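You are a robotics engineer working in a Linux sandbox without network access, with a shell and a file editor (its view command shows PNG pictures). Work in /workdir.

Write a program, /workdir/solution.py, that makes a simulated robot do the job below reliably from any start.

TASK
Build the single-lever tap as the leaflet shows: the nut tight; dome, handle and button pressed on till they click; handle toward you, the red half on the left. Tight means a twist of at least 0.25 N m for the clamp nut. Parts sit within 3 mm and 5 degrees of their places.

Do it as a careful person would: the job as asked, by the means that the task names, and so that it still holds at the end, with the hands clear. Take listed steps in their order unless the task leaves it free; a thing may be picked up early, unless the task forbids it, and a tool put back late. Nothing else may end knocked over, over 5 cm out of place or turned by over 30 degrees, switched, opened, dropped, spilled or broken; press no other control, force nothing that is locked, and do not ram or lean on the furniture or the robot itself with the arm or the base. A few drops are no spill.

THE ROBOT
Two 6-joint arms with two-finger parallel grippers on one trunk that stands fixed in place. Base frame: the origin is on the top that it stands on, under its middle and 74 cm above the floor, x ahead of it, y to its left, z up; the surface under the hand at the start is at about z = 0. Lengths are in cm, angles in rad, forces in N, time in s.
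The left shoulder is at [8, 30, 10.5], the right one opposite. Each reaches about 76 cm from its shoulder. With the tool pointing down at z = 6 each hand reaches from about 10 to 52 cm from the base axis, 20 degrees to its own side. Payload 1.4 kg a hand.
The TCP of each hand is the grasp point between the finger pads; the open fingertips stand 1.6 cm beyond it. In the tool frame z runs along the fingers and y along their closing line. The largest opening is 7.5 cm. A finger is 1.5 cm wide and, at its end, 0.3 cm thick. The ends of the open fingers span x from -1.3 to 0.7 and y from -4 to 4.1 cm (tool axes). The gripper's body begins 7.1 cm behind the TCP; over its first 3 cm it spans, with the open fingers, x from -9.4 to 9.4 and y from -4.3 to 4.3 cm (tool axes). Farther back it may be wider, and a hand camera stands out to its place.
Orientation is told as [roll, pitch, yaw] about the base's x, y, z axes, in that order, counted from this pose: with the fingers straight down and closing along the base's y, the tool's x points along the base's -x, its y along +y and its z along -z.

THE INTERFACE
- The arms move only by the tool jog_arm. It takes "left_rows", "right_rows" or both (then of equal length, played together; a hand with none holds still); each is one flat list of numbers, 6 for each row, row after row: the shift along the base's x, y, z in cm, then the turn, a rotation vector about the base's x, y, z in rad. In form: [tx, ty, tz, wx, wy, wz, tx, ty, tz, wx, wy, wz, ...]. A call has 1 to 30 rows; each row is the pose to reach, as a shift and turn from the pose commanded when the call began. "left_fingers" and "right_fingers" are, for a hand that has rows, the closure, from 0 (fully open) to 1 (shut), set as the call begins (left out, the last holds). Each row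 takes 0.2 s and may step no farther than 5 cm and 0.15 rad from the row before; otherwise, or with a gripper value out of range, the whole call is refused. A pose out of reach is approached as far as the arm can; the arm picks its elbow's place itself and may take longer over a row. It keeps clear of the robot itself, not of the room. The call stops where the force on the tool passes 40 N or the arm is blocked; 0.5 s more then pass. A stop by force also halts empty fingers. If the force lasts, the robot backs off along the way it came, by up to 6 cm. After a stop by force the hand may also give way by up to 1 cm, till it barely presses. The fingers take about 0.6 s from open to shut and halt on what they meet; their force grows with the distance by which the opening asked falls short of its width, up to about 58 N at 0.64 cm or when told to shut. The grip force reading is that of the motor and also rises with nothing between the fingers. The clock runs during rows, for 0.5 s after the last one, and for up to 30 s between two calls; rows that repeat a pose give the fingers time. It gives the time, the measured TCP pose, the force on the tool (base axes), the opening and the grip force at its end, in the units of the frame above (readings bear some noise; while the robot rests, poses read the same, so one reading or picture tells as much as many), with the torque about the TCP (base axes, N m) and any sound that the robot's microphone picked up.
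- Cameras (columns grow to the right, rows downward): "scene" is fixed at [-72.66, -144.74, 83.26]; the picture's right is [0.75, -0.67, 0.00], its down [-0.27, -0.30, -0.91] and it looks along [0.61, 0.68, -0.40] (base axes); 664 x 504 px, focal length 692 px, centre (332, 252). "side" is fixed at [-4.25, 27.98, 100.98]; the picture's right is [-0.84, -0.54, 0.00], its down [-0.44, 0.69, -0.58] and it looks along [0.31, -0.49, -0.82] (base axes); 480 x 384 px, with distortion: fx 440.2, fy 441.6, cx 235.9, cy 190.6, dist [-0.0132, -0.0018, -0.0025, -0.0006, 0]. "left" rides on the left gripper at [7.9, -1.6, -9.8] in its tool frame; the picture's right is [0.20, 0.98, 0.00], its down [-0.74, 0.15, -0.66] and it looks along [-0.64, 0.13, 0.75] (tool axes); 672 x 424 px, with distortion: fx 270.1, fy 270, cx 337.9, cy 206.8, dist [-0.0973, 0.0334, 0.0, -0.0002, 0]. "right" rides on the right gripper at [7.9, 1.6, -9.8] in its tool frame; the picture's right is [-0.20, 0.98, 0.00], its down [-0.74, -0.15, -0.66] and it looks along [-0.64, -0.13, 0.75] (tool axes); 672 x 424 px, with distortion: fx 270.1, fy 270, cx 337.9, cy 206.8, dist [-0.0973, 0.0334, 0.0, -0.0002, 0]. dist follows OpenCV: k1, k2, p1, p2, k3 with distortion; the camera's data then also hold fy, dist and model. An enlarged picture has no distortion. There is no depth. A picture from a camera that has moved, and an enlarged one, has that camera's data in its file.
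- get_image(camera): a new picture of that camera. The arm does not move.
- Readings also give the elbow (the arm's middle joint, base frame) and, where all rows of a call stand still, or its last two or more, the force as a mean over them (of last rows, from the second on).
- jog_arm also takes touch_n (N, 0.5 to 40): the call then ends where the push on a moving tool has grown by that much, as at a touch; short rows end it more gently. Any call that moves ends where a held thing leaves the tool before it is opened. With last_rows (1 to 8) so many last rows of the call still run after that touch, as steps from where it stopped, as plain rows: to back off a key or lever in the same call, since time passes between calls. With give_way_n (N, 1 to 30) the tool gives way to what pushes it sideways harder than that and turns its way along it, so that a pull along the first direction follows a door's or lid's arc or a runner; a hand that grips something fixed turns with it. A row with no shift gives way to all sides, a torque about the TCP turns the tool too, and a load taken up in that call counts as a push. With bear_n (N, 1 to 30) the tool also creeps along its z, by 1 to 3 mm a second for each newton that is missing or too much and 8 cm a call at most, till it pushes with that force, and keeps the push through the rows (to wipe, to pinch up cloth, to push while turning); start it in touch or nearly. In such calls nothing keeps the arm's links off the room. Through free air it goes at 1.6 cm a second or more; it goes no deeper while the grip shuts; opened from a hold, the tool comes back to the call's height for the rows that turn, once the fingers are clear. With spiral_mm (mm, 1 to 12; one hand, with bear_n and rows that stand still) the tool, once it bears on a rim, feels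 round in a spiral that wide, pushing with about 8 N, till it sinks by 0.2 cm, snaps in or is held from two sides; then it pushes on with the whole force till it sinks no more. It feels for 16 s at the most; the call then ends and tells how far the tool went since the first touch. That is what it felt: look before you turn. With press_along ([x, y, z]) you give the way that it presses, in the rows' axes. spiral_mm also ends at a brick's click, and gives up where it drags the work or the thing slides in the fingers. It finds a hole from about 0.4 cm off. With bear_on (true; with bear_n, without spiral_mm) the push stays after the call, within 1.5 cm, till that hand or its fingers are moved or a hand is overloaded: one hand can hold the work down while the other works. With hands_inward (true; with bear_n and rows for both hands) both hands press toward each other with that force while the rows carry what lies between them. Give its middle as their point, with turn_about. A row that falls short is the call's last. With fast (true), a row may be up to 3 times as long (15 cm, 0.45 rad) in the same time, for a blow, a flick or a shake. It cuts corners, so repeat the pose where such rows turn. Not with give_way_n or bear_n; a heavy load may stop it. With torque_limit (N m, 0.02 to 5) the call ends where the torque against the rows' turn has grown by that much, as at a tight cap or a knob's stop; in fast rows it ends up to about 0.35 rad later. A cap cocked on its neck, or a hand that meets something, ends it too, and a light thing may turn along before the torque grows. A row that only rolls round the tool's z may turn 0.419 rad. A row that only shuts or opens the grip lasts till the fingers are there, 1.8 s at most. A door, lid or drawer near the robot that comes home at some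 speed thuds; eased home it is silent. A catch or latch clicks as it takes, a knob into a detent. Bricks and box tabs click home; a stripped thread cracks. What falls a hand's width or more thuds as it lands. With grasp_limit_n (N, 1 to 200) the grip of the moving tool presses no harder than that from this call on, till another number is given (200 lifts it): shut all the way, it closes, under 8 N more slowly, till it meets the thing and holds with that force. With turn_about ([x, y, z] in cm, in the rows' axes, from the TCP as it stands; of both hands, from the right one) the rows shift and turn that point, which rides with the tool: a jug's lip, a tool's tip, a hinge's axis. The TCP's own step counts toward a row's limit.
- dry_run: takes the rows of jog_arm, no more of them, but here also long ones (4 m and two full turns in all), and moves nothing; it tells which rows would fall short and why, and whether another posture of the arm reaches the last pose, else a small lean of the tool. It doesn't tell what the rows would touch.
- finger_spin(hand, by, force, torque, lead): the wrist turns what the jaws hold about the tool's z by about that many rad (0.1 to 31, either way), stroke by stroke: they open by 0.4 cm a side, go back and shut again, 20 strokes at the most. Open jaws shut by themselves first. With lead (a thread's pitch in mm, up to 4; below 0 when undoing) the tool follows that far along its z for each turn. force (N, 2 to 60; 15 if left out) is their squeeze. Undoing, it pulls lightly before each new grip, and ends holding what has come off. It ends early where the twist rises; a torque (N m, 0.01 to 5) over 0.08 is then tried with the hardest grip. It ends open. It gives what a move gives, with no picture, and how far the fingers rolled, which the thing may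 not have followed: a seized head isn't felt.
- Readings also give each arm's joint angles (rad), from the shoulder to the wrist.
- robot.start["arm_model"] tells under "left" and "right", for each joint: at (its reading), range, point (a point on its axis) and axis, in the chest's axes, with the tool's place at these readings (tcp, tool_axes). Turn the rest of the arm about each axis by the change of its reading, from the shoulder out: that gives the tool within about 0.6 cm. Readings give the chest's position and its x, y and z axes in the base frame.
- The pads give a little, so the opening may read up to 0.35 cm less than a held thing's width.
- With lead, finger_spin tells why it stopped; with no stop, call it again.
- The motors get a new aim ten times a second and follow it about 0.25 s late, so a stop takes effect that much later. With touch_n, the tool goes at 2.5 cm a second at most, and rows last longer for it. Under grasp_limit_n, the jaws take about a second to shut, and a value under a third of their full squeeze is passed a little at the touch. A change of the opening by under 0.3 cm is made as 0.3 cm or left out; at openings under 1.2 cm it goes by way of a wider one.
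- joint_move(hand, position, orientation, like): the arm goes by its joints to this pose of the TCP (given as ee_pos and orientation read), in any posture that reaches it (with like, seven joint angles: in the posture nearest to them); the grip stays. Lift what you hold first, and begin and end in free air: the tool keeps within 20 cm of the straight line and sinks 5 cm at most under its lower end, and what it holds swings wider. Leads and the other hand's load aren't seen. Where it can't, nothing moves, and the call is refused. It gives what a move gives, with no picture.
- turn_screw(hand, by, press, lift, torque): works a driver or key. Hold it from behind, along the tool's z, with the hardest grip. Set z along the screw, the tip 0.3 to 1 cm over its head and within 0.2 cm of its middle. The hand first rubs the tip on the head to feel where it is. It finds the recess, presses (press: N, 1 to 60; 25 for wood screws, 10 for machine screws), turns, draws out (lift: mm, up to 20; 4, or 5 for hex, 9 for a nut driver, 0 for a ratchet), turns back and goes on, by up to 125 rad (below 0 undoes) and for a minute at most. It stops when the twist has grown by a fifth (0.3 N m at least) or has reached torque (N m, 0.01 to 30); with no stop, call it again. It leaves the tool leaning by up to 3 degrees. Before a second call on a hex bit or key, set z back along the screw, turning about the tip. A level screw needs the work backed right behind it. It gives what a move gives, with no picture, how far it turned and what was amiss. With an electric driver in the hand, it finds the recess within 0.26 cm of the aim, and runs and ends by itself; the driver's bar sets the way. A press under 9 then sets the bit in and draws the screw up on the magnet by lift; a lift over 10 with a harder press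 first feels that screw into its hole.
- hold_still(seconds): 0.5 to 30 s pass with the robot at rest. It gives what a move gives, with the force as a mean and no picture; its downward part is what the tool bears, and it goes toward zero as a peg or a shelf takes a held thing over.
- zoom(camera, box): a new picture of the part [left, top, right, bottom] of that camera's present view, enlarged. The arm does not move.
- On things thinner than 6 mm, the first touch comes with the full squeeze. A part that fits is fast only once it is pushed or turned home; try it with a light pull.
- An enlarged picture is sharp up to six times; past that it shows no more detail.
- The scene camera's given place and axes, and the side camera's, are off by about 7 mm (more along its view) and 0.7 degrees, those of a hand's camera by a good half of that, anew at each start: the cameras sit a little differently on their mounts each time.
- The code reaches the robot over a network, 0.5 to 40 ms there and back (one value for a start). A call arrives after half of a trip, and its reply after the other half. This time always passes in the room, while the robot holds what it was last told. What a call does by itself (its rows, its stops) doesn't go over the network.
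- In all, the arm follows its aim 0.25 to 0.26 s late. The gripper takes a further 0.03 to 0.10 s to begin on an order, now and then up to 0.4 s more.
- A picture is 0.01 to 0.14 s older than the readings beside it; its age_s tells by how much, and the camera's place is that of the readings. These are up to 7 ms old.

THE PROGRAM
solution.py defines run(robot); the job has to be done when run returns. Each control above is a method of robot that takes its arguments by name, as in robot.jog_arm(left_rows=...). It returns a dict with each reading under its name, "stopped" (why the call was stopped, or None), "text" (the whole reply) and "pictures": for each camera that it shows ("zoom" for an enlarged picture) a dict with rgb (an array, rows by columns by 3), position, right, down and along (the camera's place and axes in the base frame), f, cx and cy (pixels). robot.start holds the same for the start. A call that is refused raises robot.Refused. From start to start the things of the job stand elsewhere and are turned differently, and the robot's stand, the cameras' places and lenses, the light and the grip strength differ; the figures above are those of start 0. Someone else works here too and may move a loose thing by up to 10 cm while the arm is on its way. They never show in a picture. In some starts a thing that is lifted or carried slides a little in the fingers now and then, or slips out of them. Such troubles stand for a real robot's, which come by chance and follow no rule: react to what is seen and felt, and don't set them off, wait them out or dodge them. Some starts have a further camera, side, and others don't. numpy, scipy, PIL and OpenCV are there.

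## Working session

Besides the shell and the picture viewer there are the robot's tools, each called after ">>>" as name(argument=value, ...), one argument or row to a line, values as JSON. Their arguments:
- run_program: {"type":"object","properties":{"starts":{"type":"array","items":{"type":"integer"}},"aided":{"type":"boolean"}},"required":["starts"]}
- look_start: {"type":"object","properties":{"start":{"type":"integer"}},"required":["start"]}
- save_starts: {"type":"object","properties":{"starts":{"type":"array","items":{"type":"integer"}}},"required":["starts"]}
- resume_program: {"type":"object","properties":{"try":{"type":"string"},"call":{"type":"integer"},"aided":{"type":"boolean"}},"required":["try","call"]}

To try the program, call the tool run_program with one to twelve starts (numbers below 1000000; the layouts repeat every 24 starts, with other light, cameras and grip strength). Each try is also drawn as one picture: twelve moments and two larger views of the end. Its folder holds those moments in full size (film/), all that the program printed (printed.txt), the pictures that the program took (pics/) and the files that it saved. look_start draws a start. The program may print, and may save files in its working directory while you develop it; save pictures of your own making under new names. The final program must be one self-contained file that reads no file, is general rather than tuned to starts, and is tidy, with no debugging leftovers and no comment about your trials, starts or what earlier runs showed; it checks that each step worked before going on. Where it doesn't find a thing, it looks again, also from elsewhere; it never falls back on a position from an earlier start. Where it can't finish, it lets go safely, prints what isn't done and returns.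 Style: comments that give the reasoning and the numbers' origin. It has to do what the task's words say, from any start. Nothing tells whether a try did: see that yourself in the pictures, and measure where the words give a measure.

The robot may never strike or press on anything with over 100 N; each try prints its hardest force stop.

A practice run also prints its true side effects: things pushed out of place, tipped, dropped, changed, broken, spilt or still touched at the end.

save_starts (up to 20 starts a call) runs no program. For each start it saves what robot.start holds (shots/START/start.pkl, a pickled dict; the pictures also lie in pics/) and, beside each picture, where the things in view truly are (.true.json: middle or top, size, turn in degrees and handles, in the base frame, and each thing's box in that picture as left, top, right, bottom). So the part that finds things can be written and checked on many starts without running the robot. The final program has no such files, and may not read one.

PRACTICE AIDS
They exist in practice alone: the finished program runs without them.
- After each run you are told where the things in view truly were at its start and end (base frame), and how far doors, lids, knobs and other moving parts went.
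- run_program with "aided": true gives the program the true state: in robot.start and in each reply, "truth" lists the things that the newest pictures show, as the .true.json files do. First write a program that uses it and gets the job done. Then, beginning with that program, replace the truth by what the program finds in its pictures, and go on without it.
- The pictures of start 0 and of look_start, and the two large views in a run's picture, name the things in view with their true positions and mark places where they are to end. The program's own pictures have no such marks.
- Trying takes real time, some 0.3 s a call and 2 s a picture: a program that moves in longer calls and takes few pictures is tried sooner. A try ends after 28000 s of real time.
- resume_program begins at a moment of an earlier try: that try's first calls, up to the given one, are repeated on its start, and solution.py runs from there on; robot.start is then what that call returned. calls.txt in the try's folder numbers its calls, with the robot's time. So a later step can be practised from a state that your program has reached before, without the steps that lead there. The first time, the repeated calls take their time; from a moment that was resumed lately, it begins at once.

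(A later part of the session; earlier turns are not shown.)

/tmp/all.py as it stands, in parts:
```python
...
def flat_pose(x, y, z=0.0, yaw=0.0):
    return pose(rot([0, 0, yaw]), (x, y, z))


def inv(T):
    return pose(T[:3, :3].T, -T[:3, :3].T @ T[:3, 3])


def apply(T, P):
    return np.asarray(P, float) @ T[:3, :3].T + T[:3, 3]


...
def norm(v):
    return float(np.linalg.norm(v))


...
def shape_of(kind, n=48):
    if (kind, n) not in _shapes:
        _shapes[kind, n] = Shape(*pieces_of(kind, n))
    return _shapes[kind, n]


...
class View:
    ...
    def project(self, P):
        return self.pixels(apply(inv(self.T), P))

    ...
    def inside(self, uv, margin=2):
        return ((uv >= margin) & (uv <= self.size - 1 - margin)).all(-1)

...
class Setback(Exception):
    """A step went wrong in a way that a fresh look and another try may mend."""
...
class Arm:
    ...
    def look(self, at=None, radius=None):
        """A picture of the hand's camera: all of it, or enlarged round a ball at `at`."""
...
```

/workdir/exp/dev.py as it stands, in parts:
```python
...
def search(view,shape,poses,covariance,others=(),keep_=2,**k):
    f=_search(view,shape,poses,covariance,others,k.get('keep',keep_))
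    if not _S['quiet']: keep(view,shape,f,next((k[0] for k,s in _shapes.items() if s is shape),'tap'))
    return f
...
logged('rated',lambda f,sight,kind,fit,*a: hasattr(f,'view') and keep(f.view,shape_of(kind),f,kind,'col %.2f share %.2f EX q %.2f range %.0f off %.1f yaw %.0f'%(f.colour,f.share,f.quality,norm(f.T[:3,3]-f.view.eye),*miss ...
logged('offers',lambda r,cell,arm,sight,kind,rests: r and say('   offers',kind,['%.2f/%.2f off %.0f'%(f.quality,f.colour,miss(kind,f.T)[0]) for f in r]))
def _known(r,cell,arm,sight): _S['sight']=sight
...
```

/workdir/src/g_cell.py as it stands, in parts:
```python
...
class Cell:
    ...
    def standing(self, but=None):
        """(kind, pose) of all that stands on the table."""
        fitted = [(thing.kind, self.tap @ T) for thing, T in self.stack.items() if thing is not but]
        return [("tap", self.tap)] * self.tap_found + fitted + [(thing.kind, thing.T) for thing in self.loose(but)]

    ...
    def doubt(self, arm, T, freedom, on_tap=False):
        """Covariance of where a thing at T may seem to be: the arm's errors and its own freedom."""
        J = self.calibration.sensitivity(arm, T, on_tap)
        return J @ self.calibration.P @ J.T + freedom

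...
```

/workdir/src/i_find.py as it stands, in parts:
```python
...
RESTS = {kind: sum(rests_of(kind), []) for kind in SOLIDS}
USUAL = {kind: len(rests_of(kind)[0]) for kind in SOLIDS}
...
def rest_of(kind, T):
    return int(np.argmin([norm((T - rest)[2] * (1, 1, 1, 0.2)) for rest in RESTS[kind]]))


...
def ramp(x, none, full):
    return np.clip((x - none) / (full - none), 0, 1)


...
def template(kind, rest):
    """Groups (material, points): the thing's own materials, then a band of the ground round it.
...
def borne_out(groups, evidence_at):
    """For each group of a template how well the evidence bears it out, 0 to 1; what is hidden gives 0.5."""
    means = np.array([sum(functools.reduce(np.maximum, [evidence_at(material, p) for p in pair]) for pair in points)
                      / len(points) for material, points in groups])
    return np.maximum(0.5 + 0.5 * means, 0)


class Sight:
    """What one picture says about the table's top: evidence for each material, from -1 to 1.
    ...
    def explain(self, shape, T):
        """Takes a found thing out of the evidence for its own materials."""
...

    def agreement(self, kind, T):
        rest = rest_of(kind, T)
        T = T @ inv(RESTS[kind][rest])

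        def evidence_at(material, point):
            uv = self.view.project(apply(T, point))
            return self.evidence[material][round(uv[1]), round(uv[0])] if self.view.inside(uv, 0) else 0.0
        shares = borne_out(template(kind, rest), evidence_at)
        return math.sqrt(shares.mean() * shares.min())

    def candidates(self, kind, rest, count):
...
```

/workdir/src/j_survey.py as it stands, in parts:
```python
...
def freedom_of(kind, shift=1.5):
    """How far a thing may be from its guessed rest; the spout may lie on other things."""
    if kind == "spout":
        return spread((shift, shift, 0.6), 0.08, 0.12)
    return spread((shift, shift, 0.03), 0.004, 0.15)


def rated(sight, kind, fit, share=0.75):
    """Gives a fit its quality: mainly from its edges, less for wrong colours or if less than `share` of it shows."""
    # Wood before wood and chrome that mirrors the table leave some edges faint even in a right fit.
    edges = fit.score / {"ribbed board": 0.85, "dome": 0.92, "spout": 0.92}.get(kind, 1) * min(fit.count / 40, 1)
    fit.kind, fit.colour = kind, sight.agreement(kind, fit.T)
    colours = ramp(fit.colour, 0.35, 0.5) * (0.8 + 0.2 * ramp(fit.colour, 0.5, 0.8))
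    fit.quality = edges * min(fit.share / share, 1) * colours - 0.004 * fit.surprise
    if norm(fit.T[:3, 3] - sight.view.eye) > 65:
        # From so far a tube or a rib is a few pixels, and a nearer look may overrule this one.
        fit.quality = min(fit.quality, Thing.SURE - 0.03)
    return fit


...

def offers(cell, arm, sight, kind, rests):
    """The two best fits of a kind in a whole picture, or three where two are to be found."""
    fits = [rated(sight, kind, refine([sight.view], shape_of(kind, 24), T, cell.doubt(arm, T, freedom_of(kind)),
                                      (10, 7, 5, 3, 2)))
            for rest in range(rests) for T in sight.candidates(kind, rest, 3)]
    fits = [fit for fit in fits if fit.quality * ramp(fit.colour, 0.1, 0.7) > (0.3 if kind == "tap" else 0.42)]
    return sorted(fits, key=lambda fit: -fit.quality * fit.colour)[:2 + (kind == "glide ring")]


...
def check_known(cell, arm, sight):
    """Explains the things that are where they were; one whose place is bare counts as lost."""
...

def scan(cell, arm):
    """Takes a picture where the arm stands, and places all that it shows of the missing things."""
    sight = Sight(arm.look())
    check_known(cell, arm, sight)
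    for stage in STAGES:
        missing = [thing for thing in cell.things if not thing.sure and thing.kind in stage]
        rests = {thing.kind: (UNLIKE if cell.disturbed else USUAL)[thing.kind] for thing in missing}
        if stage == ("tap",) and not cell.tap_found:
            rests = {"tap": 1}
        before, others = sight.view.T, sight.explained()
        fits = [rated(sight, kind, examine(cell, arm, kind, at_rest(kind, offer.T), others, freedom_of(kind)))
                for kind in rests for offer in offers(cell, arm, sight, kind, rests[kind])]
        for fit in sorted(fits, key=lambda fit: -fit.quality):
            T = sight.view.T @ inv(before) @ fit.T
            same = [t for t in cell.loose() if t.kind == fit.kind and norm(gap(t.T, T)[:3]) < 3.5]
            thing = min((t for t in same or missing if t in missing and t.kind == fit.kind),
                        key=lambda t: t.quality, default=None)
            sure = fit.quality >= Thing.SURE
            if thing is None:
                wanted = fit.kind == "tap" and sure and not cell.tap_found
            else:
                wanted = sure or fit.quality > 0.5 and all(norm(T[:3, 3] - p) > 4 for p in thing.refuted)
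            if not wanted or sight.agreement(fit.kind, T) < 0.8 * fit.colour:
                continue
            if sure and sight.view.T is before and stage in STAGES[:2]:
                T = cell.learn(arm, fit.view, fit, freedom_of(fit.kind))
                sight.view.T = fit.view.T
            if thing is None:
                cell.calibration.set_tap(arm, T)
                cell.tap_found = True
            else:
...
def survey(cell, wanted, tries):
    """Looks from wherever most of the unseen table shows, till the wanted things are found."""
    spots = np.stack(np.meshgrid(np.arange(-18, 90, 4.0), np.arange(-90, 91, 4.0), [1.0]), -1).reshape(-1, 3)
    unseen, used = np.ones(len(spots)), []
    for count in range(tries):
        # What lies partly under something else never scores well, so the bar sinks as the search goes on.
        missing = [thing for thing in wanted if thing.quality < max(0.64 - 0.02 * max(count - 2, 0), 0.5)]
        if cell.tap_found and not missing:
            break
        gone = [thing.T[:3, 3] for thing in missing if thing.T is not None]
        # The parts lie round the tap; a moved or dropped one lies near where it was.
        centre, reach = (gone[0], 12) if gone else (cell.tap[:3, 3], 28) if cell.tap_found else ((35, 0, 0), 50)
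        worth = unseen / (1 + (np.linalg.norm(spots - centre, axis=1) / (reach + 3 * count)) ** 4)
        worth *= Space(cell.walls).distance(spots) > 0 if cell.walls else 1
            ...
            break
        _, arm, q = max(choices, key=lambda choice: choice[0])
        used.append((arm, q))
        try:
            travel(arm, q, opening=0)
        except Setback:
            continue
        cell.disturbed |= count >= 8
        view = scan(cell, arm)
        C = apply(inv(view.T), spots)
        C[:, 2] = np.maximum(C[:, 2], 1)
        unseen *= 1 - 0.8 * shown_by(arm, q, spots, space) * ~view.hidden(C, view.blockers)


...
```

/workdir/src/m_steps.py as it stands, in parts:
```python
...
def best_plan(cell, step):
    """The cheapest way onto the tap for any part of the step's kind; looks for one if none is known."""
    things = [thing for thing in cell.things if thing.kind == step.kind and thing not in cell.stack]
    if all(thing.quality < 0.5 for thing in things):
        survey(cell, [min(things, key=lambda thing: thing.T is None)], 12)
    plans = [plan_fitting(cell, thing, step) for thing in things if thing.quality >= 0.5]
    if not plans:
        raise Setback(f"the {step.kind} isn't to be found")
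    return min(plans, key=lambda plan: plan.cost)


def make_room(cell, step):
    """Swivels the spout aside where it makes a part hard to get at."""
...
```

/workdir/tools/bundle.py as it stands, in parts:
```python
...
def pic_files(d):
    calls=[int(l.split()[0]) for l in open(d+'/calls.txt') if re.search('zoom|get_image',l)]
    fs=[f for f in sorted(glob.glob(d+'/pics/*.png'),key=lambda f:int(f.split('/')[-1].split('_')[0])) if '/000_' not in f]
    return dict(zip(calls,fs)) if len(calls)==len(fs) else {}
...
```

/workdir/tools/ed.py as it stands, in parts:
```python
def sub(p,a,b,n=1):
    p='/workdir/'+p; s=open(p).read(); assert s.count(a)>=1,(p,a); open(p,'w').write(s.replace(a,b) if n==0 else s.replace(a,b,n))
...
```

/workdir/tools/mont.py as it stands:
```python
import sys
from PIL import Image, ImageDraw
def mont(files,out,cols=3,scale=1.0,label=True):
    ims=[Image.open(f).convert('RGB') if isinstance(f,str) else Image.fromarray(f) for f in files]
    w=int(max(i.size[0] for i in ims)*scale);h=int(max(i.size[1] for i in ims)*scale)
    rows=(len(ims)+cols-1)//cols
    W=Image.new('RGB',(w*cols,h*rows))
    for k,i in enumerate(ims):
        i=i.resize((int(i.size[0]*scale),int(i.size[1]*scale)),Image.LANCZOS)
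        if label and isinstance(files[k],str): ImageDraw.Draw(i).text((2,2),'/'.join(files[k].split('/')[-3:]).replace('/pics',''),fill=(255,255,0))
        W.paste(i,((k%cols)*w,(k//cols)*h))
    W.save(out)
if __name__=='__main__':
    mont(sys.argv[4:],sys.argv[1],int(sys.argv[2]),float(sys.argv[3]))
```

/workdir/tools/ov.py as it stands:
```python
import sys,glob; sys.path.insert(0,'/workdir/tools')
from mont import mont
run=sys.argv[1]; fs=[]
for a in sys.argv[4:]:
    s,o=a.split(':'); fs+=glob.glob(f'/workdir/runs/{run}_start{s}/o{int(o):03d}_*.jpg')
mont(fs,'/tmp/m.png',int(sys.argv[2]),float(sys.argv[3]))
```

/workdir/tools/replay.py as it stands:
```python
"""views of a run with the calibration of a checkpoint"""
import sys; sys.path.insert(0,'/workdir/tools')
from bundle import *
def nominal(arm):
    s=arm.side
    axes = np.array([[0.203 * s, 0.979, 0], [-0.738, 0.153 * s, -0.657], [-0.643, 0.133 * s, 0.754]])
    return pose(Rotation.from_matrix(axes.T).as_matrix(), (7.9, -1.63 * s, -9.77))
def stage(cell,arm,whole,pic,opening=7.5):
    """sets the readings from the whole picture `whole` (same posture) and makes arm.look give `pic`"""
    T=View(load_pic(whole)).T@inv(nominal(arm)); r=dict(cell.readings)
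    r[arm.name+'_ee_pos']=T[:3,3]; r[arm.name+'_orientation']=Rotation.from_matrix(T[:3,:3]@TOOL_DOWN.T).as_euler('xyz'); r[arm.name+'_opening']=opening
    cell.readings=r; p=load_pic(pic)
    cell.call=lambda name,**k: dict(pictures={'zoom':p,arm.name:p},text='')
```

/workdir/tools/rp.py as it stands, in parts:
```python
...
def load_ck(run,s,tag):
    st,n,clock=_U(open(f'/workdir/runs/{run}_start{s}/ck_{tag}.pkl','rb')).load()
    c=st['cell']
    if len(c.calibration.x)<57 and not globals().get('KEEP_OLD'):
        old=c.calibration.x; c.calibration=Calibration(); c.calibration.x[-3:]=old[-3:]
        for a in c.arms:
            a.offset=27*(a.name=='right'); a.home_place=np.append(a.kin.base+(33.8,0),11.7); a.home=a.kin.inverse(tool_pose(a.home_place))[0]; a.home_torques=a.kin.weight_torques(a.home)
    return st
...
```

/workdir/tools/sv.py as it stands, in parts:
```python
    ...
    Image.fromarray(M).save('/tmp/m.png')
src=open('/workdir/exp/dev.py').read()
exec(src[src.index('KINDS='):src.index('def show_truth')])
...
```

```bash
cd /workdir; python tools/ov.py 037 2 1.0 79:46 79:47 79:49 79:53 79:67 79:38; grep -n "base ring" runs/037_start79/out.txt | head -20 | cut -c1-170;  grep -n "base ring" runs/037_start66/out.txt | head -24 | cut -c1-170
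```

```text
8:[7 6s] SCAN left [ 0.22 -0.46  1.8   1.45  1.57  0.  ] missing ['base ring', 'glide ring', 'spout', 'cartridge', 'nut', 'dome', 'handle', 'button', 'peg board', 'ribbed
12:[10 6s]    offers base ring ['0.65/0.67 off 79']
13:[11 6s]    fit base ring score 0.60 n 517 surprise 0 [-0.32 -0.02 -0.02 -0.    0.08 -0.66] col 0.68 share 1.00 EX q 0.55 range 70 off 78.8 yaw -111 o8
26:[18 6s] SCAN right [ 0.   -0.45  1.79  1.45  1.57 -0.  ] missing ['base ring', 'glide ring', 'spout', 'dome', 'peg board', 'ribbed board', 'glide ring'] o16
27:[18 6s] SURVEY ['base ring', 'glide ring']
30:[21 16s]    offers base ring ['0.65/0.73 off 79']
31:[22 16s]    fit base ring score 0.63 n 585 surprise 0 [ 0.14 -0.   -0.08  0.17 -0.03 -0.07] col 0.74 share 1.00 EX q 0.60 range 69 off 78.9 yaw -111 o18
35:[24 16s] SCAN right [-0.6  -0.44  1.79  1.46  1.57  0.01] missing ['base ring', 'glide ring', 'spout', 'peg board', 'ribbed board', 'glide ring'] o21
38:[27 20s] SCAN right [-0.6  -0.29  1.88  1.49  1.57  0.  ] missing ['base ring', 'glide ring', 'spout', 'peg board', 'ribbed board', 'glide ring'] o23
39:[29 24s] SCAN right [-0.89 -0.44  1.8   1.46  1.58  0.01] missing ['base ring', 'glide ring', 'spout', 'peg board', 'ribbed board', 'glide ring'] o24
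40:[31 27s] SCAN right [-0.91 -0.29  1.89  1.48  1.56 -0.01] missing ['base ring', 'glide ring', 'spout', 'peg board', 'ribbed board', 'glide ring'] o25
41:[33 31s] SCAN right [-0.3  -0.44  1.8   1.46  1.57 -0.  ] missing ['base ring', 'glide ring', 'spout', 'peg board', 'ribbed board', 'glide ring'] o26
46:[37 35s] SCAN right [ 0.3  -0.29  1.89  1.49  1.57 -0.  ] missing ['base ring', 'peg board', 'ribbed board', 'glide ring'] o29
47:[39 39s] SCAN right [ 0.31 -0.44  1.79  1.47  1.57  0.  ] missing ['base ring', 'peg board', 'ribbed board', 'glide ring'] o30
54:[44 43s] SCAN left [ 1.2  -0.29  1.89  1.48  1.57  0.01] missing ['base ring', 'ribbed board'] o34
58:[48 48s] SCAN right [ 1.49 -0.29  1.89  1.49  1.57 -0.01] missing ['base ring'] o37
61:[48 48s] ===== advance base ring
62:[48 48s] plan base ring right cost inf final lean 0.30 open 7.5 at [ 71.35 -53.82] target [0.  0.  1.8 0. ]
63:[48 48s] plan base ring right cost inf final lean 0.30 open 7.5 at [ 71.35 -53.82] target [0.  0.  1.8 0. ]
64:[50 58s] view base ring right [ 57.15 -46.7   10.01] lean 0.59
13:[10 6s]    offers base ring ['0.65/0.52 off 38']
14:[11 6s]    fit base ring score 0.89 n 597 surprise 1 [-0.29  0.01  0.01 -0.13 -0.17  2.23] col 0.56 share 1.00 EX q 0.65 range 70 off 37.5 yaw -113 o8
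17:[12 6s] SCAN left [ 0.01 -0.46  1.8   1.45  1.57  0.01] missing ['base ring', 'cartridge', 'nut', 'dome', 'handle', 'button', 'peg board', 'ribbed board', 'leaflet', '
30:[19 6s] SCAN right [ 0.21 -0.45  1.8   1.45  1.57 -0.  ] missing ['base ring', 'dome', 'handle', 'button', 'ribbed board', 'glide ring'] o17
31:[19 6s] SURVEY ['base ring', 'glide ring']
36:[23 15s] SCAN right [ 0.6  -0.44  1.79  1.46  1.57  0.  ] missing ['base ring', 'handle', 'button', 'ribbed board', 'glide ring'] o20
39:[26 19s] SCAN right [ 0.9  -0.29  1.89  1.49  1.57 -0.  ] missing ['base ring', 'handle', 'button', 'ribbed board', 'glide ring'] o22
44:[30 22s] SCAN right [ 1.2  -0.29  1.89  1.49  1.57  0.01] missing ['base ring', 'handle', 'button', 'ribbed board', 'glide ring'] o25
53:[36 28s] SCAN left [ 1.19 -0.44  1.78  1.47  1.57 -0.  ] missing ['base ring', 'handle', 'ribbed board', 'glide ring'] o30
56:[39 32s] SCAN right [ 1.79 -0.29  1.9   1.48  1.57 -0.01] missing ['base ring', 'handle', 'ribbed board', 'glide ring'] o32
59:[39 32s] ===== advance base ring
60:[39 32s] plan base ring left cost inf final lean 0.30 open 7.5 at [73.49  8.29] target [0.  0.  1.8 0. ]
61:[39 32s] plan base ring left cost inf final lean 0.30 open 7.5 at [73.49  8.29] target [0.  0.  1.8 0. ]
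62:[41 42s] view base ring left [58.65 10.94 10.27] lean 0.59
71:[47 42s] SCAN left [0.36 0.8  0.85 0.87 1.61 0.02] missing ['base ring', 'handle'] o38
72:[48 42s]    fit base ring score 0.93 n 59 surprise 0 [-0.07  0.12  0.01  0.09 -0.06 -0.35] LOCATE o39
73:[48 42s] SETBACK the base ring isn't where it was
74:[48 42s] SURVEY ['base ring']
75:[50 50s] SCAN left [ 0.   -0.29  1.89  1.48  1.57  0.  ] missing ['base ring', 'handle'] o40
76:[52 53s]    offers base ring ['0.64/0.54 off 29']
77:[53 53s]    fit base ring score 0.55 n 496 surprise 0 [-0.37  0.2  -0.   -0.    0.01 -0.75] col 0.59 share 0.88 EX q 0.47 range 54 off 29.4 yaw -94 o41
78:[53 53s] SCAN left [ 0.   -0.44  1.79  1.47  1.57  0.01] missing ['base ring', 'handle'] o42
79:[55 56s] SCAN left [-0.3  -0.44  1.79  1.46  1.57  0.  ] missing ['base ring', 'handle'] o43
80:[57 60s] SCAN right [ 0.   -0.44  1.78  1.47  1.57  0.  ] missing ['base ring', 'handle'] o44
```

View /tmp/m.png

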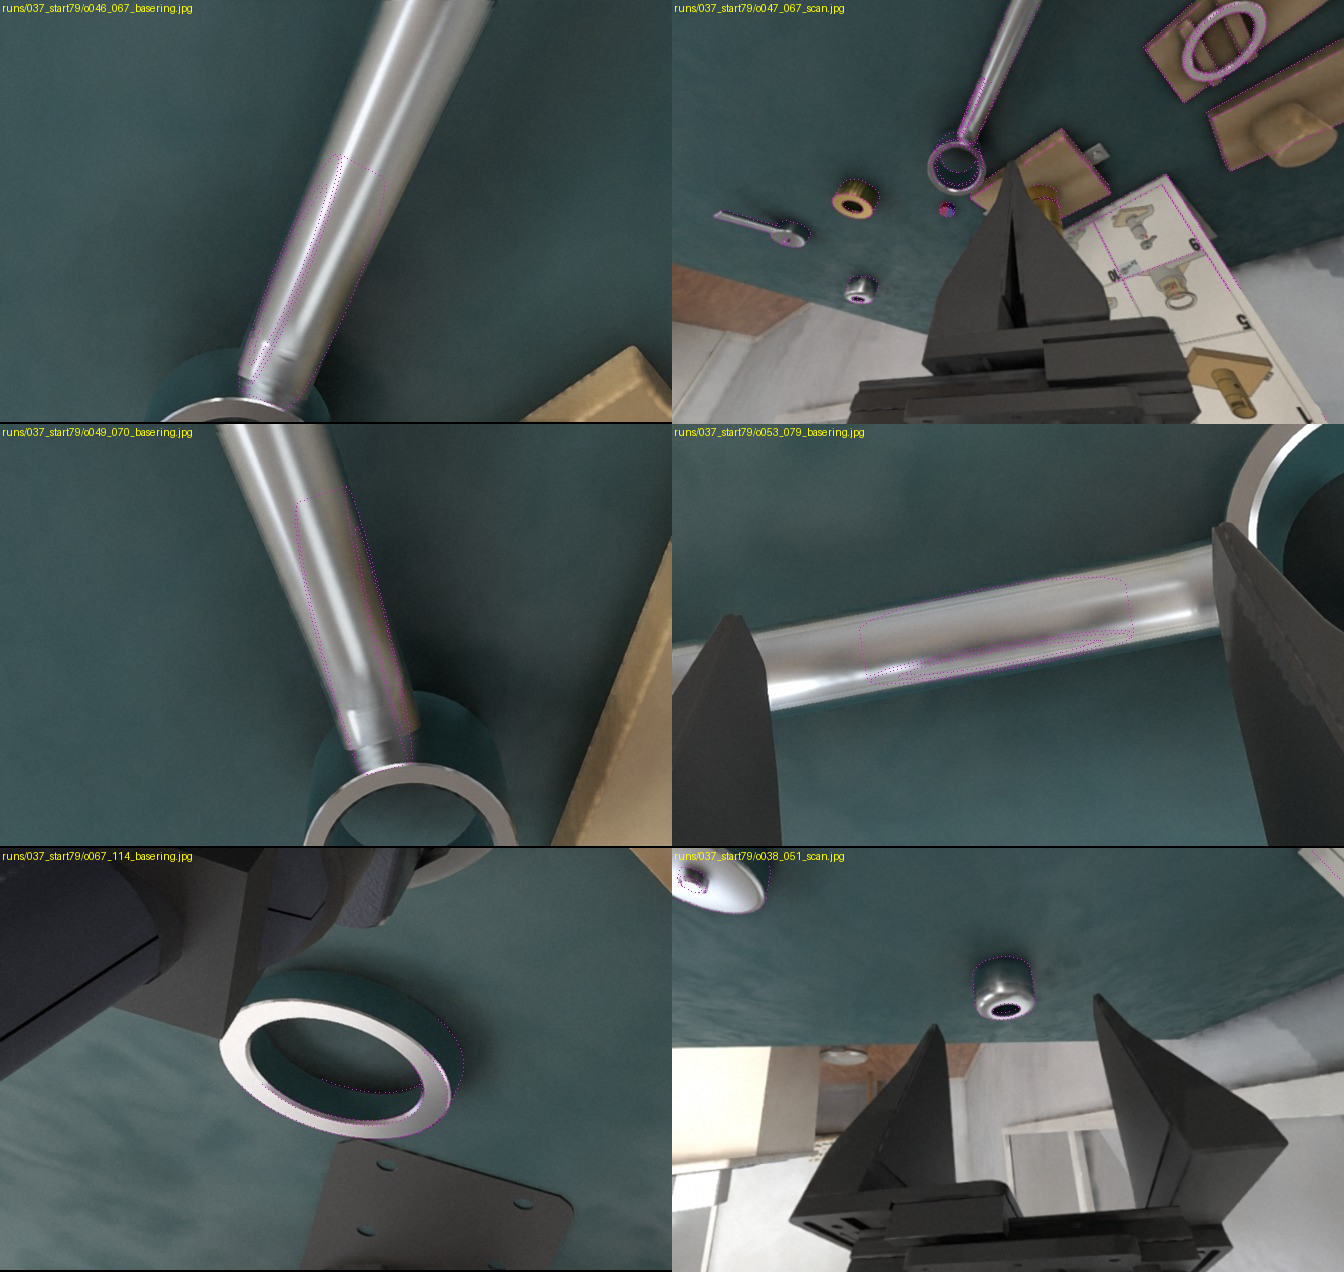

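```bash
cd /workdir; grep -n "spout" runs/037_start79/out.txt | head -12 | cut -c1-190; python - <<'EOF'
import cv2,glob,numpy as np
ims=[]
for o in (27,47):
    f=glob.glob(f'/workdir/runs/037_start79/o{o:03d}_*')[0]; im=cv2.imread(f)
    if o==47: im=cv2.resize(im[0:212,150:486],None,fx=2,fy=2,interpolation=cv2.INTER_CUBIC)
    ims.append(im[:422])
cv2.imwrite('/tmp/m.png',np.hstack(ims))
EOF
cat src/e_space.py | sed -n 1,132p
```

```text
3:[4 6s]    offers spout ['0.62/0.80 off 36']
4:[5 6s]    fit spout score 0.50 n 252 surprise 0 [-0.71 -0.01  0.02  0.06  0.03 -0.34] col 0.65 share 1.00 EX q 0.49 range 89 off 35.1 yaw -23 o2
8:[7 6s] SCAN left [ 0.22 -0.46  1.8   1.45  1.57  0.  ] missing ['base ring', 'glide ring', 'spout', 'cartridge', 'nut', 'dome', 'handle', 'button', 'peg board', 'ribbed board', 'leaflet', 
9:[8 6s]    offers spout ['0.59/0.65 off 38', '0.54/0.60 off 50']
10:[9 6s]    fit spout score 0.49 n 169 surprise 0 [-0.33 -0.35 -0.04  2.72 -0.26 -1.34] col 0.57 share 1.00 EX q 0.45 range 61 off 38.4 yaw 7 o6
11:[10 6s]    fit spout score 0.43 n 188 surprise 0 [ 0.43  0.63 -0.06  0.02 -0.07  2.73] col 0.56 share 0.80 EX q 0.39 range 58 off 49.8 yaw -160 o7
26:[18 6s] SCAN right [ 0.   -0.45  1.79  1.45  1.57 -0.  ] missing ['base ring', 'glide ring', 'spout', 'dome', 'peg board', 'ribbed board', 'glide ring'] o16
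28:[20 16s]    offers spout ['0.46/0.69 off 31']
29:[21 16s]    fit spout score 0.37 n 263 surprise 11 [ 3.02  0.72  1.76 -1.28 -0.8   0.15] col 0.56 share 0.96 EX q 0.30 range 59 off 34.3 yaw 34 o17
35:[24 16s] SCAN right [-0.6  -0.44  1.79  1.46  1.57  0.01] missing ['base ring', 'glide ring', 'spout', 'peg board', 'ribbed board', 'glide ring'] o21
36:[26 20s]    offers spout ['0.49/0.66 off 48']
37:[27 20s]    fit spout score 0.46 n 294 surprise 2 [ 1.75  0.42 -0.16 -3.93 -1.61  0.83] col 0.62 share 0.93 EX q 0.43 range 57 off 49.5 yaw -131 o22
# ----------------------------------------------------------------- free space
# A solid is (pose, half sizes, whether it is round about its z, radius of a skin round it).
def cuboid(lo, hi, T=np.eye(4)):
    return T @ pose(p=np.add(lo, hi) / 2), np.subtract(hi, lo) / 2, False, 0.0


def drum(r, z0, z1, bore=-1e3):
    return pose(p=(0, 0, (z0 + z1) / 2)), np.array([r, bore, (z1 - z0) / 2]), True, 0.0


def capsule(a, b, r):
    z = unit(np.subtract(b, a))
    x = unit(np.cross(z, [0.3, 0.5, 0.8]))
    T = pose(np.stack([x, np.cross(z, x), z], 1), np.add(a, b) / 2)
    return T, np.array([0, 0, norm(np.subtract(b, a)) / 2]), False, r


TUBE = [(x, 0, z) for x, z in (SPOUT_PATH[k] for k in (1, 2, -7, -4, -1))]
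# The tube's straight part rises by 0.46 rad.
TUBE_AXES = rot([0, -0.46, 0])
SOLIDS = {
    "base ring": [drum(2.9, 0, 1.1, bore=2.15)],
    "glide ring": [drum(2.76, 0, 0.4, bore=2.15)],
    "spout": [drum(2.75, 0, 4.76)] + [capsule(a, b, 1.05) for a, b in zip(TUBE, TUBE[1:])],
    "cartridge": [drum(1.75, 0, 3.4), drum(1.2, 0, 4.6), drum(0.64, 0, 6.0),
                  cuboid((1.6, -0.25, 0.2), (2.01, 0.25, 3.27))],
    "nut": [drum(2.4, 0, 2.6)],
    "dome": [drum(2.75, 0, 3.63)],
    "handle": [drum(2.25, 0, 1.98), drum(0.4, 0, 2.57), cuboid((1.5, -0.87, -0.34), (8.69, 0.87, 0.34), LEVER)],
    "button": [drum(1, 0, 1)],
    "tap": [cuboid((-5.5, -7, 0), (5.5, 7, BOARD_TOP)), cuboid((-1.3, -9.4, 0), (1.3, 9.4, 0.6)),
            drum(2.1, 0, BODY_TOP)],
    "peg board": [cuboid((-4, -4.5, 0), (18, 4.5, 1.2)), drum(1.9, 0, 5.8)],
    "ribbed board": [cuboid((-8.5, -3.5, 0), (8.5, 3.5, 0.8))]
    + [cuboid((x - 0.4, -3.3, 0), (x + 0.4, 3.3, 1.6)) for x in (-5.7, -3.3, 3.3, 5.7)],
    # The sheet with 1 cm to spare, and the stand behind it.
    "leaflet": [cuboid((-3, -22, 0), (1, 22, 30.7), SHEET), cuboid((-20, -22, 0), (-6, 22, 13))],
}


def solids_at(kind, T):
    return [(T @ A, *rest) for A, *rest in SOLIDS[kind]]


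class Space:
    """Distances from balls (x, y, z, radius) to a set of solids."""

    def __init__(self, solids):
        poses, half, self.round, skin = (np.array(column) for column in zip(*solids))
        self.axes, self.places = poses[:, :3, :3].astype(np.float32), poses[:, :3, 3].astype(np.float32)
        self.half, self.skin = half.astype(np.float32), skin.astype(np.float32)

    def distance(self, P):
        flat, best = P.reshape(-1, 3).astype(np.float32), np.inf
        for axes, place, half, is_round, skin in zip(self.axes, self.places, self.half, self.round, self.skin):
            x, y, z = np.abs(axes.T @ (flat - place).T)
            if is_round:
                x = y = np.sqrt(x * x + y * y)
            x, y, z = x - half[0], (half[1] - y if is_round else y - half[1]), z - half[2]
            outside = np.sqrt(np.maximum(x, 0) ** 2 + np.maximum(y, 0) ** 2 + np.maximum(z, 0) ** 2)
            best = np.minimum(best, outside + np.minimum(np.maximum(np.maximum(x, y), z), 0) - skin)
        return best.reshape(P.shape[:-1])

    def clearance(self, balls):
        return (self.distance(balls[..., :3]) - balls[..., 3]).min(-1)


def finger_balls(opening):
    """Balls that fill the fingers; they grow toward the palm, where the hand's place is less sure."""
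    table, balls = np.array(FINGER[::-1]), []
    for z in (1.45, 0.9, 0.2, -0.7, -1.8, -3.2, -4.7, -6.2):
        x0, x1, inner, outer = (np.interp(z, table[:, 0], table[:, k]) for k in (1, 2, 3, 4))
        r, spare = (outer - inner) / 2, 0.08 * (1.45 - z)
        for x in np.linspace(x0 + r, x1 - r, int((x1 - x0) / (0.45 + 1.5 * r)) + 2):
            balls += [(x, side * (opening / 2 + inner + r + spare), z, r + spare) for side in (1, -1)]
    return np.array(balls)


# Palm, gripper motor, camera bracket and camera, from the robot's description and its pictures.
PALM_BALLS = np.array([(x, y, -8.7, 1.9) for x in (-7.8, -5.2, -2.7, -0.2) for y in (-4.2, -1.4, 1.4, 4.2)]
                      + [(-4.4, 0, -12.5, 3.6), (4.3, 0, -11.8, 1.6), (8.6, -1.3, -10.6, 2.3), (8.6, 1.3, -10.6, 2.3)])


def hand_balls(opening):
    return np.concatenate([finger_balls(opening), PALM_BALLS])


def part_balls(kind, T):
    points = apply(T, shape_of(kind, 12).vertices)
    if kind in ("spout", "handle"):
        points = np.concatenate([points[::3], apply(T, shape_of(kind, 12).surface_points(1.6)[0])])
    _, first = np.unique(np.round(points / 1.2), axis=0, return_index=True)
    return np.c_[points[first], np.full(len(first), 0.1)]


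def carried(T, balls):
    """Balls given in tool axes, for tool poses (..., 4, 4)."""
    P = balls[:, :3] @ np.swapaxes(T[..., :3, :3], -1, -2) + T[..., None, :3, 3]
    return np.concatenate([P, np.broadcast_to(balls[:, 3:], P.shape[:-1] + (1,))], -1)


def link_balls(points):
    """Balls along an arm's links, from the points of Kinematics.chain."""
    rows = [(0, 1, 0.35, 4.5), (0, 1, 0.7, 4.5), (1, 2, 0, 5.2), (1, 2, 0.25, 4.8), (1, 2, 0.5, 4.3),
            (1, 2, 0.75, 4.3), (2, 3, 0, 4.8), (3, 4, 0, 4.2), (3, 4, 0.7, 3.8)]
    a, b, t, r = (np.array(column) for column in zip(*rows))
    P = points[..., a, :] * (1 - t[:, None]) + points[..., b, :] * t[:, None]
    return np.concatenate([P, np.broadcast_to(r[:, None], P.shape[:-1] + (1,))], -1)


def arm_rods(arm, q):
    """Rods (from, to, radius) round an arm's links, its wrist motors and its hand camera."""
    T, (shoulder, elbow, wrist, centre, motor) = arm.chain(q)
    return [(np.append(arm.kin.base, 0), shoulder, 4.5), (shoulder, elbow, 4.0), (elbow, wrist, 4.5),
            (wrist, centre, 3.5), (centre, motor, 3.3), (apply(T, (-2, 0, -13)), apply(T, (8.8, 0, -10.6)), 1.0),
            (apply(T, (8.8, -1.7, -10.8)), apply(T, (8.8, 1.7, -10.8)), 1.8)]


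def plate_zone(kin):
    """The rod round an arm's plate that the robot won't enter: 4.1 cm by dry runs, and 0.8 for the commands' play."""
    return np.append(kin.base - (0, 7.3), 2.9), np.append(kin.base + (0, 7.3), 2.9), 4.9


def own_clearance(kin, q, balls):
    """How far the tool's balls stay from the arm's own foot, upper arm and plate, by the robot's own readings."""
    T, points = kin.chain(q)
    shoulder, balls, best = points[..., 0, :], carried(T, balls), np.inf
    for a, b, r in ((np.append(kin.base, 0), shoulder, 5.0), (shoulder, points[..., 1, :], 3.5), plate_zone(kin)):
        d, to = (b - a)[..., None, :], balls[..., :3] - a[..., None, :]
        t = np.clip((to * d).sum(-1, keepdims=True) / (d * d).sum(-1, keepdims=True), 0, 1)
        best = np.minimum(best, (np.linalg.norm(to - t * d, axis=-1) - r - balls[..., 3]).min(-1))
    return best
```

View /tmp/m.png

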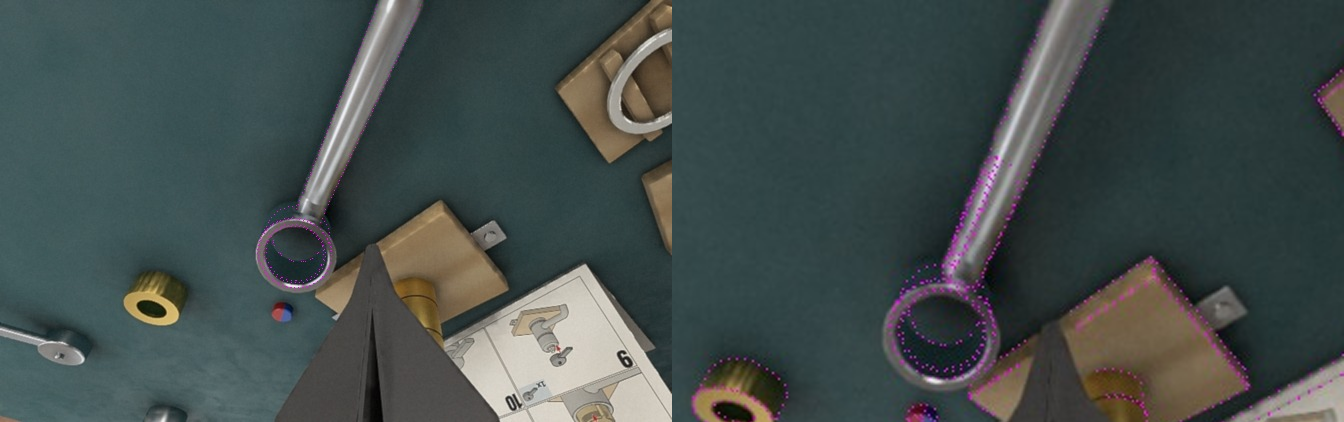

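```bash
cd /workdir; rm -rf /tmp/src_c14; cp -r src /tmp/src_c14; python - <<'EOF'
import sys; sys.path.insert(0,'tools')
from ed import *
sub('src/i_find.py','''    def agreement(self, kind, T):
        rest = rest_of(kind, T)
        T = T @ inv(RESTS[kind][rest])

        def evidence_at(material, point):
            uv = self.view.project(apply(T, point))
            return self.evidence[material][round(uv[1]), round(uv[0])] if self.view.inside(uv, 0) else 0.0
        shares = borne_out(template(kind, rest), evidence_at)
        return math.sqrt(shares.mean() * shares.min())
''','''    def laid_on(self, kind, T):
        """The template of a thing at T, and a function that gives the evidence at its points."""
        rest = rest_of(kind, T)
        T = T @ inv(RESTS[kind][rest])

        def evidence_at(material, point):
            uv = self.view.project(apply(T, point))
            return self.evidence[material][round(uv[1]), round(uv[0])] if self.view.inside(uv, 0) else 0.0
        return template(kind, rest), evidence_at

    def agreement(self, kind, T):
        shares = borne_out(*self.laid_on(kind, T))
        return math.sqrt(shares.mean() * shares.min())

    def unexplained(self, kind, T):
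        """The share of a thing's surface that shows in its own colour, and that no known thing accounts for."""
        groups, evidence_at = self.laid_on(kind, T)
        return np.mean([evidence_at(material, p) > 0.1 for material, points in groups[:-1] for p, in points])
''')
EOF
cat > /tmp/t2.py <<'EOF'
import sys; sys.path.insert(0,'/workdir/tools')
from replay import *
import collections
res=collections.defaultdict(list)
for s in (48,49,50,51,52,54,56,57,58,61,66,79):
    d=f'/workdir/runs/037_start{s}'; P=pic_files(d)
    n1=int([l for l in open(d+'/out.txt') if 'CHECKPOINT p1' in l][0].split()[-1])
    for n,f in P.items():
        name=f.split('_')[-1][:-4]
        if name not in('left','right') or n>n1+(25 if s in (52,79) else 0): continue
        cell=load_ck('037',s,'p1')['cell']; arm=cell.arms[name=='right']
        if s==52:
            r=next(t for t in cell.things if t.kind=='base ring'); r.T=flat_pose(40.9,35.3); r.quality=1; r.blur=1
        stage(cell,arm,f,f,0.0)
        for t in cell.things:
            if t.kind=='leaflet' or not t.sure: continue
            v=arm.look(); 
            if not v.inside(v.project(apply(t.T,shape_of(t.kind,24).middle)),10) or norm(t.T[:3,3]-v.eye)>70: continue
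            sight=Sight(v)
            for k,T in cell.standing(t): sight.explain(shape_of(k,24),T)
            fit=rated(sight,t.kind,search(v,shape_of(t.kind,24),[t.T],cell.doubt(arm,t.T,freedom_of(t.kind,0.6)),keep=1))
            if fit.quality>0.3: res[t.kind+('52' if s==52 and t.kind=='base ring' else '')].append((sight.unexplained(t.kind,fit.T),fit.quality,s,n))
for k,v in res.items():
    v.sort(); print(k,len(v),np.percentile([x[0] for x in v],[10,50]).round(2),[(round(float(a),2),round(float(b),2),s,n) for a,b,s,n in v[:5]])
EOF
time python /tmp/t2.py
```

```text
spout 39 [0.4  0.52] [(0.0, 0.55, 50, 25), (0.2, 0.63, 51, 3), (0.3, 0.57, 52, 22), (0.4, 0.59, 49, 3), (0.4, 0.59, 49, 21)]
base ring 32 [0.5  0.68] [(0.2, 0.31, 56, 37), (0.42, 0.79, 54, 21), (0.45, 0.77, 54, 32), (0.5, 0.77, 54, 3), (0.53, 0.79, 54, 25)]
cartridge 49 [0.28 0.69] [(0.1, 0.39, 50, 25), (0.13, 0.4, 66, 28), (0.23, 0.49, 52, 46), (0.26, 0.43, 52, 15), (0.26, 0.65, 52, 22)]
dome 61 [0.   0.62] [(0.0, 0.65, 79, 8), (0.0, 0.65, 79, 39), (0.0, 0.65, 79, 64), (0.0, 0.67, 79, 56), (0.0, 0.71, 79, 26)]
handle 55 [0.48 0.78] [(0.23, 0.44, 61, 21), (0.28, 0.52, 50, 17), (0.4, 0.31, 52, 48), (0.42, 0.34, 52, 24), (0.42, 0.69, 50, 23)]
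button 62 [0.57 0.79] [(0.15, 0.35, 51, 30), (0.17, 0.44, 66, 38), (0.17, 0.54, 50, 33), (0.35, 0.82, 56, 35), (0.53, 0.76, 61, 30)]
peg board 46 [0.18 0.79] [(0.07, 0.49, 52, 3), (0.1, 0.43, 51, 20), (0.12, 0.45, 66, 21), (0.15, 0.61, 56, 3), (0.17, 0.37, 56, 26)]
glide ring 114 [0.5  0.76] [(0.0, 0.77, 61, 30), (0.17, 0.32, 50, 23), (0.2, 0.4, 48, 29), (0.25, 0.44, 66, 21), (0.25, 0.55, 48, 18)]
ribbed board 53 [0.39 0.62] [(0.05, 0.48, 61, 30), (0.17, 0.5, 50, 42), (0.25, 0.45, 51, 28), (0.28, 0.46, 50, 23), (0.33, 0.59, 61, 32)]
nut 59 [0.35 0.88] [(0.03, 0.74, 50, 29), (0.2, 0.42, 51, 43), (0.25, 0.35, 54, 3), (0.28, 0.46, 50, 33), (0.35, 0.31, 52, 30)]
base ring52 9 [0.12 0.15] [(0.12, 0.3, 52, 32), (0.12, 0.33, 52, 48), (0.12, 0.34, 52, 42), (0.15, 0.37, 52, 24), (0.15, 0.39, 52, 63)]
real	1m23.834s
user	1m25.239s
sys	0m1.871s
```

```bash
cd /workdir; python - <<'EOF'
import sys; sys.path.insert(0,'tools')
from ed import *
sub('src/j_survey.py','''    colours = ramp(fit.colour, 0.35, 0.5) * (0.8 + 0.2 * ramp(fit.colour, 0.5, 0.8))
''','''    colours = ramp(fit.colour, 0.35, 0.5) * (0.8 + 0.2 * ramp(fit.colour, 0.5, 0.8))
    # A small part's outline can also be laid onto the edges of a known thing, such as a ring's on the tube.
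    colours *= ramp(sight.unexplained(kind, fit.T), 0.02, 0.1)
''')
sub('src/j_survey.py','''def offers(cell, arm, sight, kind, rests):
    """The two best fits of a kind in a whole picture, or three where two are to be found."""''','''def offers(cell, arm, sight, kind, rests, bar):
    """The two best fits of a kind in a whole picture that pass the bar, or three where two are to be found."""''')
sub('src/j_survey.py','''(0.3 if kind == "tap" else 0.42)]''','''min(bar, 0.3 if kind == "tap" else 1)]''')
sub('src/j_survey.py','''def scan(cell, arm):
    """Takes a picture where the arm stands, and places all that it shows of the missing things."""''','''def scan(cell, arm, bar=0.42):
    """Takes a picture where the arm stands, and places all that it shows of the missing things.

    Whatever passes the `bar` in the whole picture is examined in an enlarged one.
    """''')
sub('src/j_survey.py','''offers(cell, arm, sight, kind, rests[kind])]''','''offers(cell, arm, sight, kind, rests[kind], bar)]''')
sub('src/j_survey.py','''                wanted = sure or fit.quality > 0.5 and all(norm(T[:3, 3] - p) > 4 for p in thing.refuted)
''','''                # A doubtful find counts only if the thing would lie so, and no close look has spoken against it.
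                likely = thing.tumbled or rest_of(fit.kind, T) < USUAL[fit.kind]
                wanted = sure or likely and fit.quality > 0.5 and all(norm(T[:3, 3] - p) > 4 for p in thing.refuted)
''')
sub('src/j_survey.py','''        # What lies partly under something else never scores well, so the bar sinks as the search goes on.''','''        # What lies partly under something else never scores well, so the bars sink as the search goes on.''')
sub('src/j_survey.py','''        view = scan(cell, arm)
''','''        view = scan(cell, arm, max(0.42 - 0.03 * count, 0.24))
''')
sub('src/m_steps.py','''    if not plans:
        raise Setback(f"the {step.kind} isn't to be found")
''','''    if not plans:
        # A close look may have been wrong as well, so the next search is free to come back to it.
        for thing in things:
            thing.refuted.clear()
        raise Setback(f"the {step.kind} isn't to be found")
''')
sub('exp/dev.py','lambda r,cell,arm,sight,kind,rests: r','lambda r,cell,arm,sight,kind,rests,bar: r')
EOF
cat > /tmp/t1.py <<'EOF'
import sys; sys.path.insert(0,'/workdir/tools')
from replay import *
for s,ck,lim in ((52,'p1',(0,70)),(79,'p1',(60,70))):
  d=f'/workdir/runs/037_start{s}'
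  P=pic_files(d)
  for n,f in P.items():
    name=f.split('_')[-1][:-4]
    if name not in('left','right') or not lim[0]<n<lim[1]: continue
    cell=load_ck('037',s,ck)['cell']; arm=cell.arms[name=='right']
    next(t for t in cell.things if t.kind=='base ring').quality=0
    stage(cell,arm,f,f,0.0)
    si=Sight(arm.look())
    check_known(cell,arm,si)
    print(s,n,[(f.T[:3,3].round(1).tolist(),round(float(f.quality*ramp(f.colour,.1,.7)),2),round(float(si.unexplained('base ring',f.T)),2)) for f in offers(cell,arm,si,'base ring',2,0.1)])
EOF
python /tmp/t1.py
```

```text
52 3 [([51.1, 30.2, 2.9], 0.53, 0.25), ([36.9, 34.9, 2.9], 0.17, 0.15)]
52 13 [([34.2, -12.2, 0.0], 0.21, 0.33), ([36.3, -17.6, 3.0], 0.22, 1.0)]
52 15 [([41.1, 35.3, 0.0], 0.34, 0.2), ([29.0, 13.5, 2.9], 0.25, 0.23)]
52 22 [([30.9, 14.1, 2.9], 0.18, 0.35)]
52 24 [([51.9, 13.4, 2.9], 0.38, 0.53), ([57.7, 13.1, 2.9], 0.35, 0.45)]
52 26 [([31.6, -13.6, 0.0], 0.29, 0.5), ([31.2, -18.2, 3.0], 0.25, 0.82)]
52 28 [([42.0, 32.0, 2.9], 0.33, 0.25), ([40.7, 35.1, -0.0], 0.27, 0.15)]
52 30 [([21.0, 16.7, -0.3], 0.32, 0.9), ([5.6, 23.2, -0.3], 0.2, 0.3)]
52 32 [([40.9, 35.3, -0.0], 0.29, 0.15), ([43.0, 32.3, 2.9], 0.24, 0.3)]
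52 34 [([31.0, 13.0, 2.9], 0.2, 0.3)]
52 36 []
52 38 [([13.1, 11.3, 0.1], 0.23, 0.42), ([11.2, 5.2, 2.9], 0.2, 0.42)]
52 40 []
52 42 [([40.9, 35.4, -0.0], 0.28, 0.15), ([43.3, 32.0, 2.9], 0.27, 0.3)]
52 44 [([41.0, 35.2, 0.0], 0.36, 0.23), ([36.9, 34.1, 2.9], 0.25, 0.23)]
52 46 [([32.9, 34.5, 2.9], 0.36, 0.12), ([41.0, 35.3, 0.0], 0.34, 0.2)]
52 48 [([57.6, 12.9, 2.9], 0.38, 0.47), ([51.9, 13.4, 2.9], 0.38, 0.5)]
52 50 [([5.8, -21.6, 2.9], 0.47, 0.78), ([31.9, -13.5, -0.0], 0.26, 0.47)]
52 52 [([40.9, 35.3, -0.0], 0.28, 0.15), ([36.9, 35.3, 2.9], 0.22, 0.2)]
52 54 []
52 56 [([21.0, 16.8, -0.3], 0.36, 0.9), ([32.2, -13.1, -0.0], 0.29, 0.47)]
52 58 [([30.7, 12.7, 2.9], 0.19, 0.28)]
52 61 [([7.3, -18.9, 2.8], 0.12, 0.15)]
52 63 [([43.2, 31.9, 2.9], 0.25, 0.3), ([36.9, 35.2, 2.9], 0.23, 0.2)]
52 65 [([40.8, 35.2, -0.0], 0.29, 0.17), ([42.0, 32.0, 2.9], 0.27, 0.25)]
52 67 []
52 69 [([41.0, 35.4, -0.0], 0.32, 0.17), ([33.1, 34.3, 2.9], 0.32, 0.1)]
79 62 [([36.5, -27.8, 2.9], 0.14, 0.23)]
79 64 [([38.9, 2.0, 2.9], 0.37, 0.3), ([31.8, -14.9, 2.9], 0.23, 0.3)]
79 66 [([31.8, -15.1, 2.9], 0.24, 0.38)]
79 69 [([43.1, -26.9, 2.9], 0.41, 1.0), ([31.5, -47.7, 2.9], 0.28, 1.0)]
```

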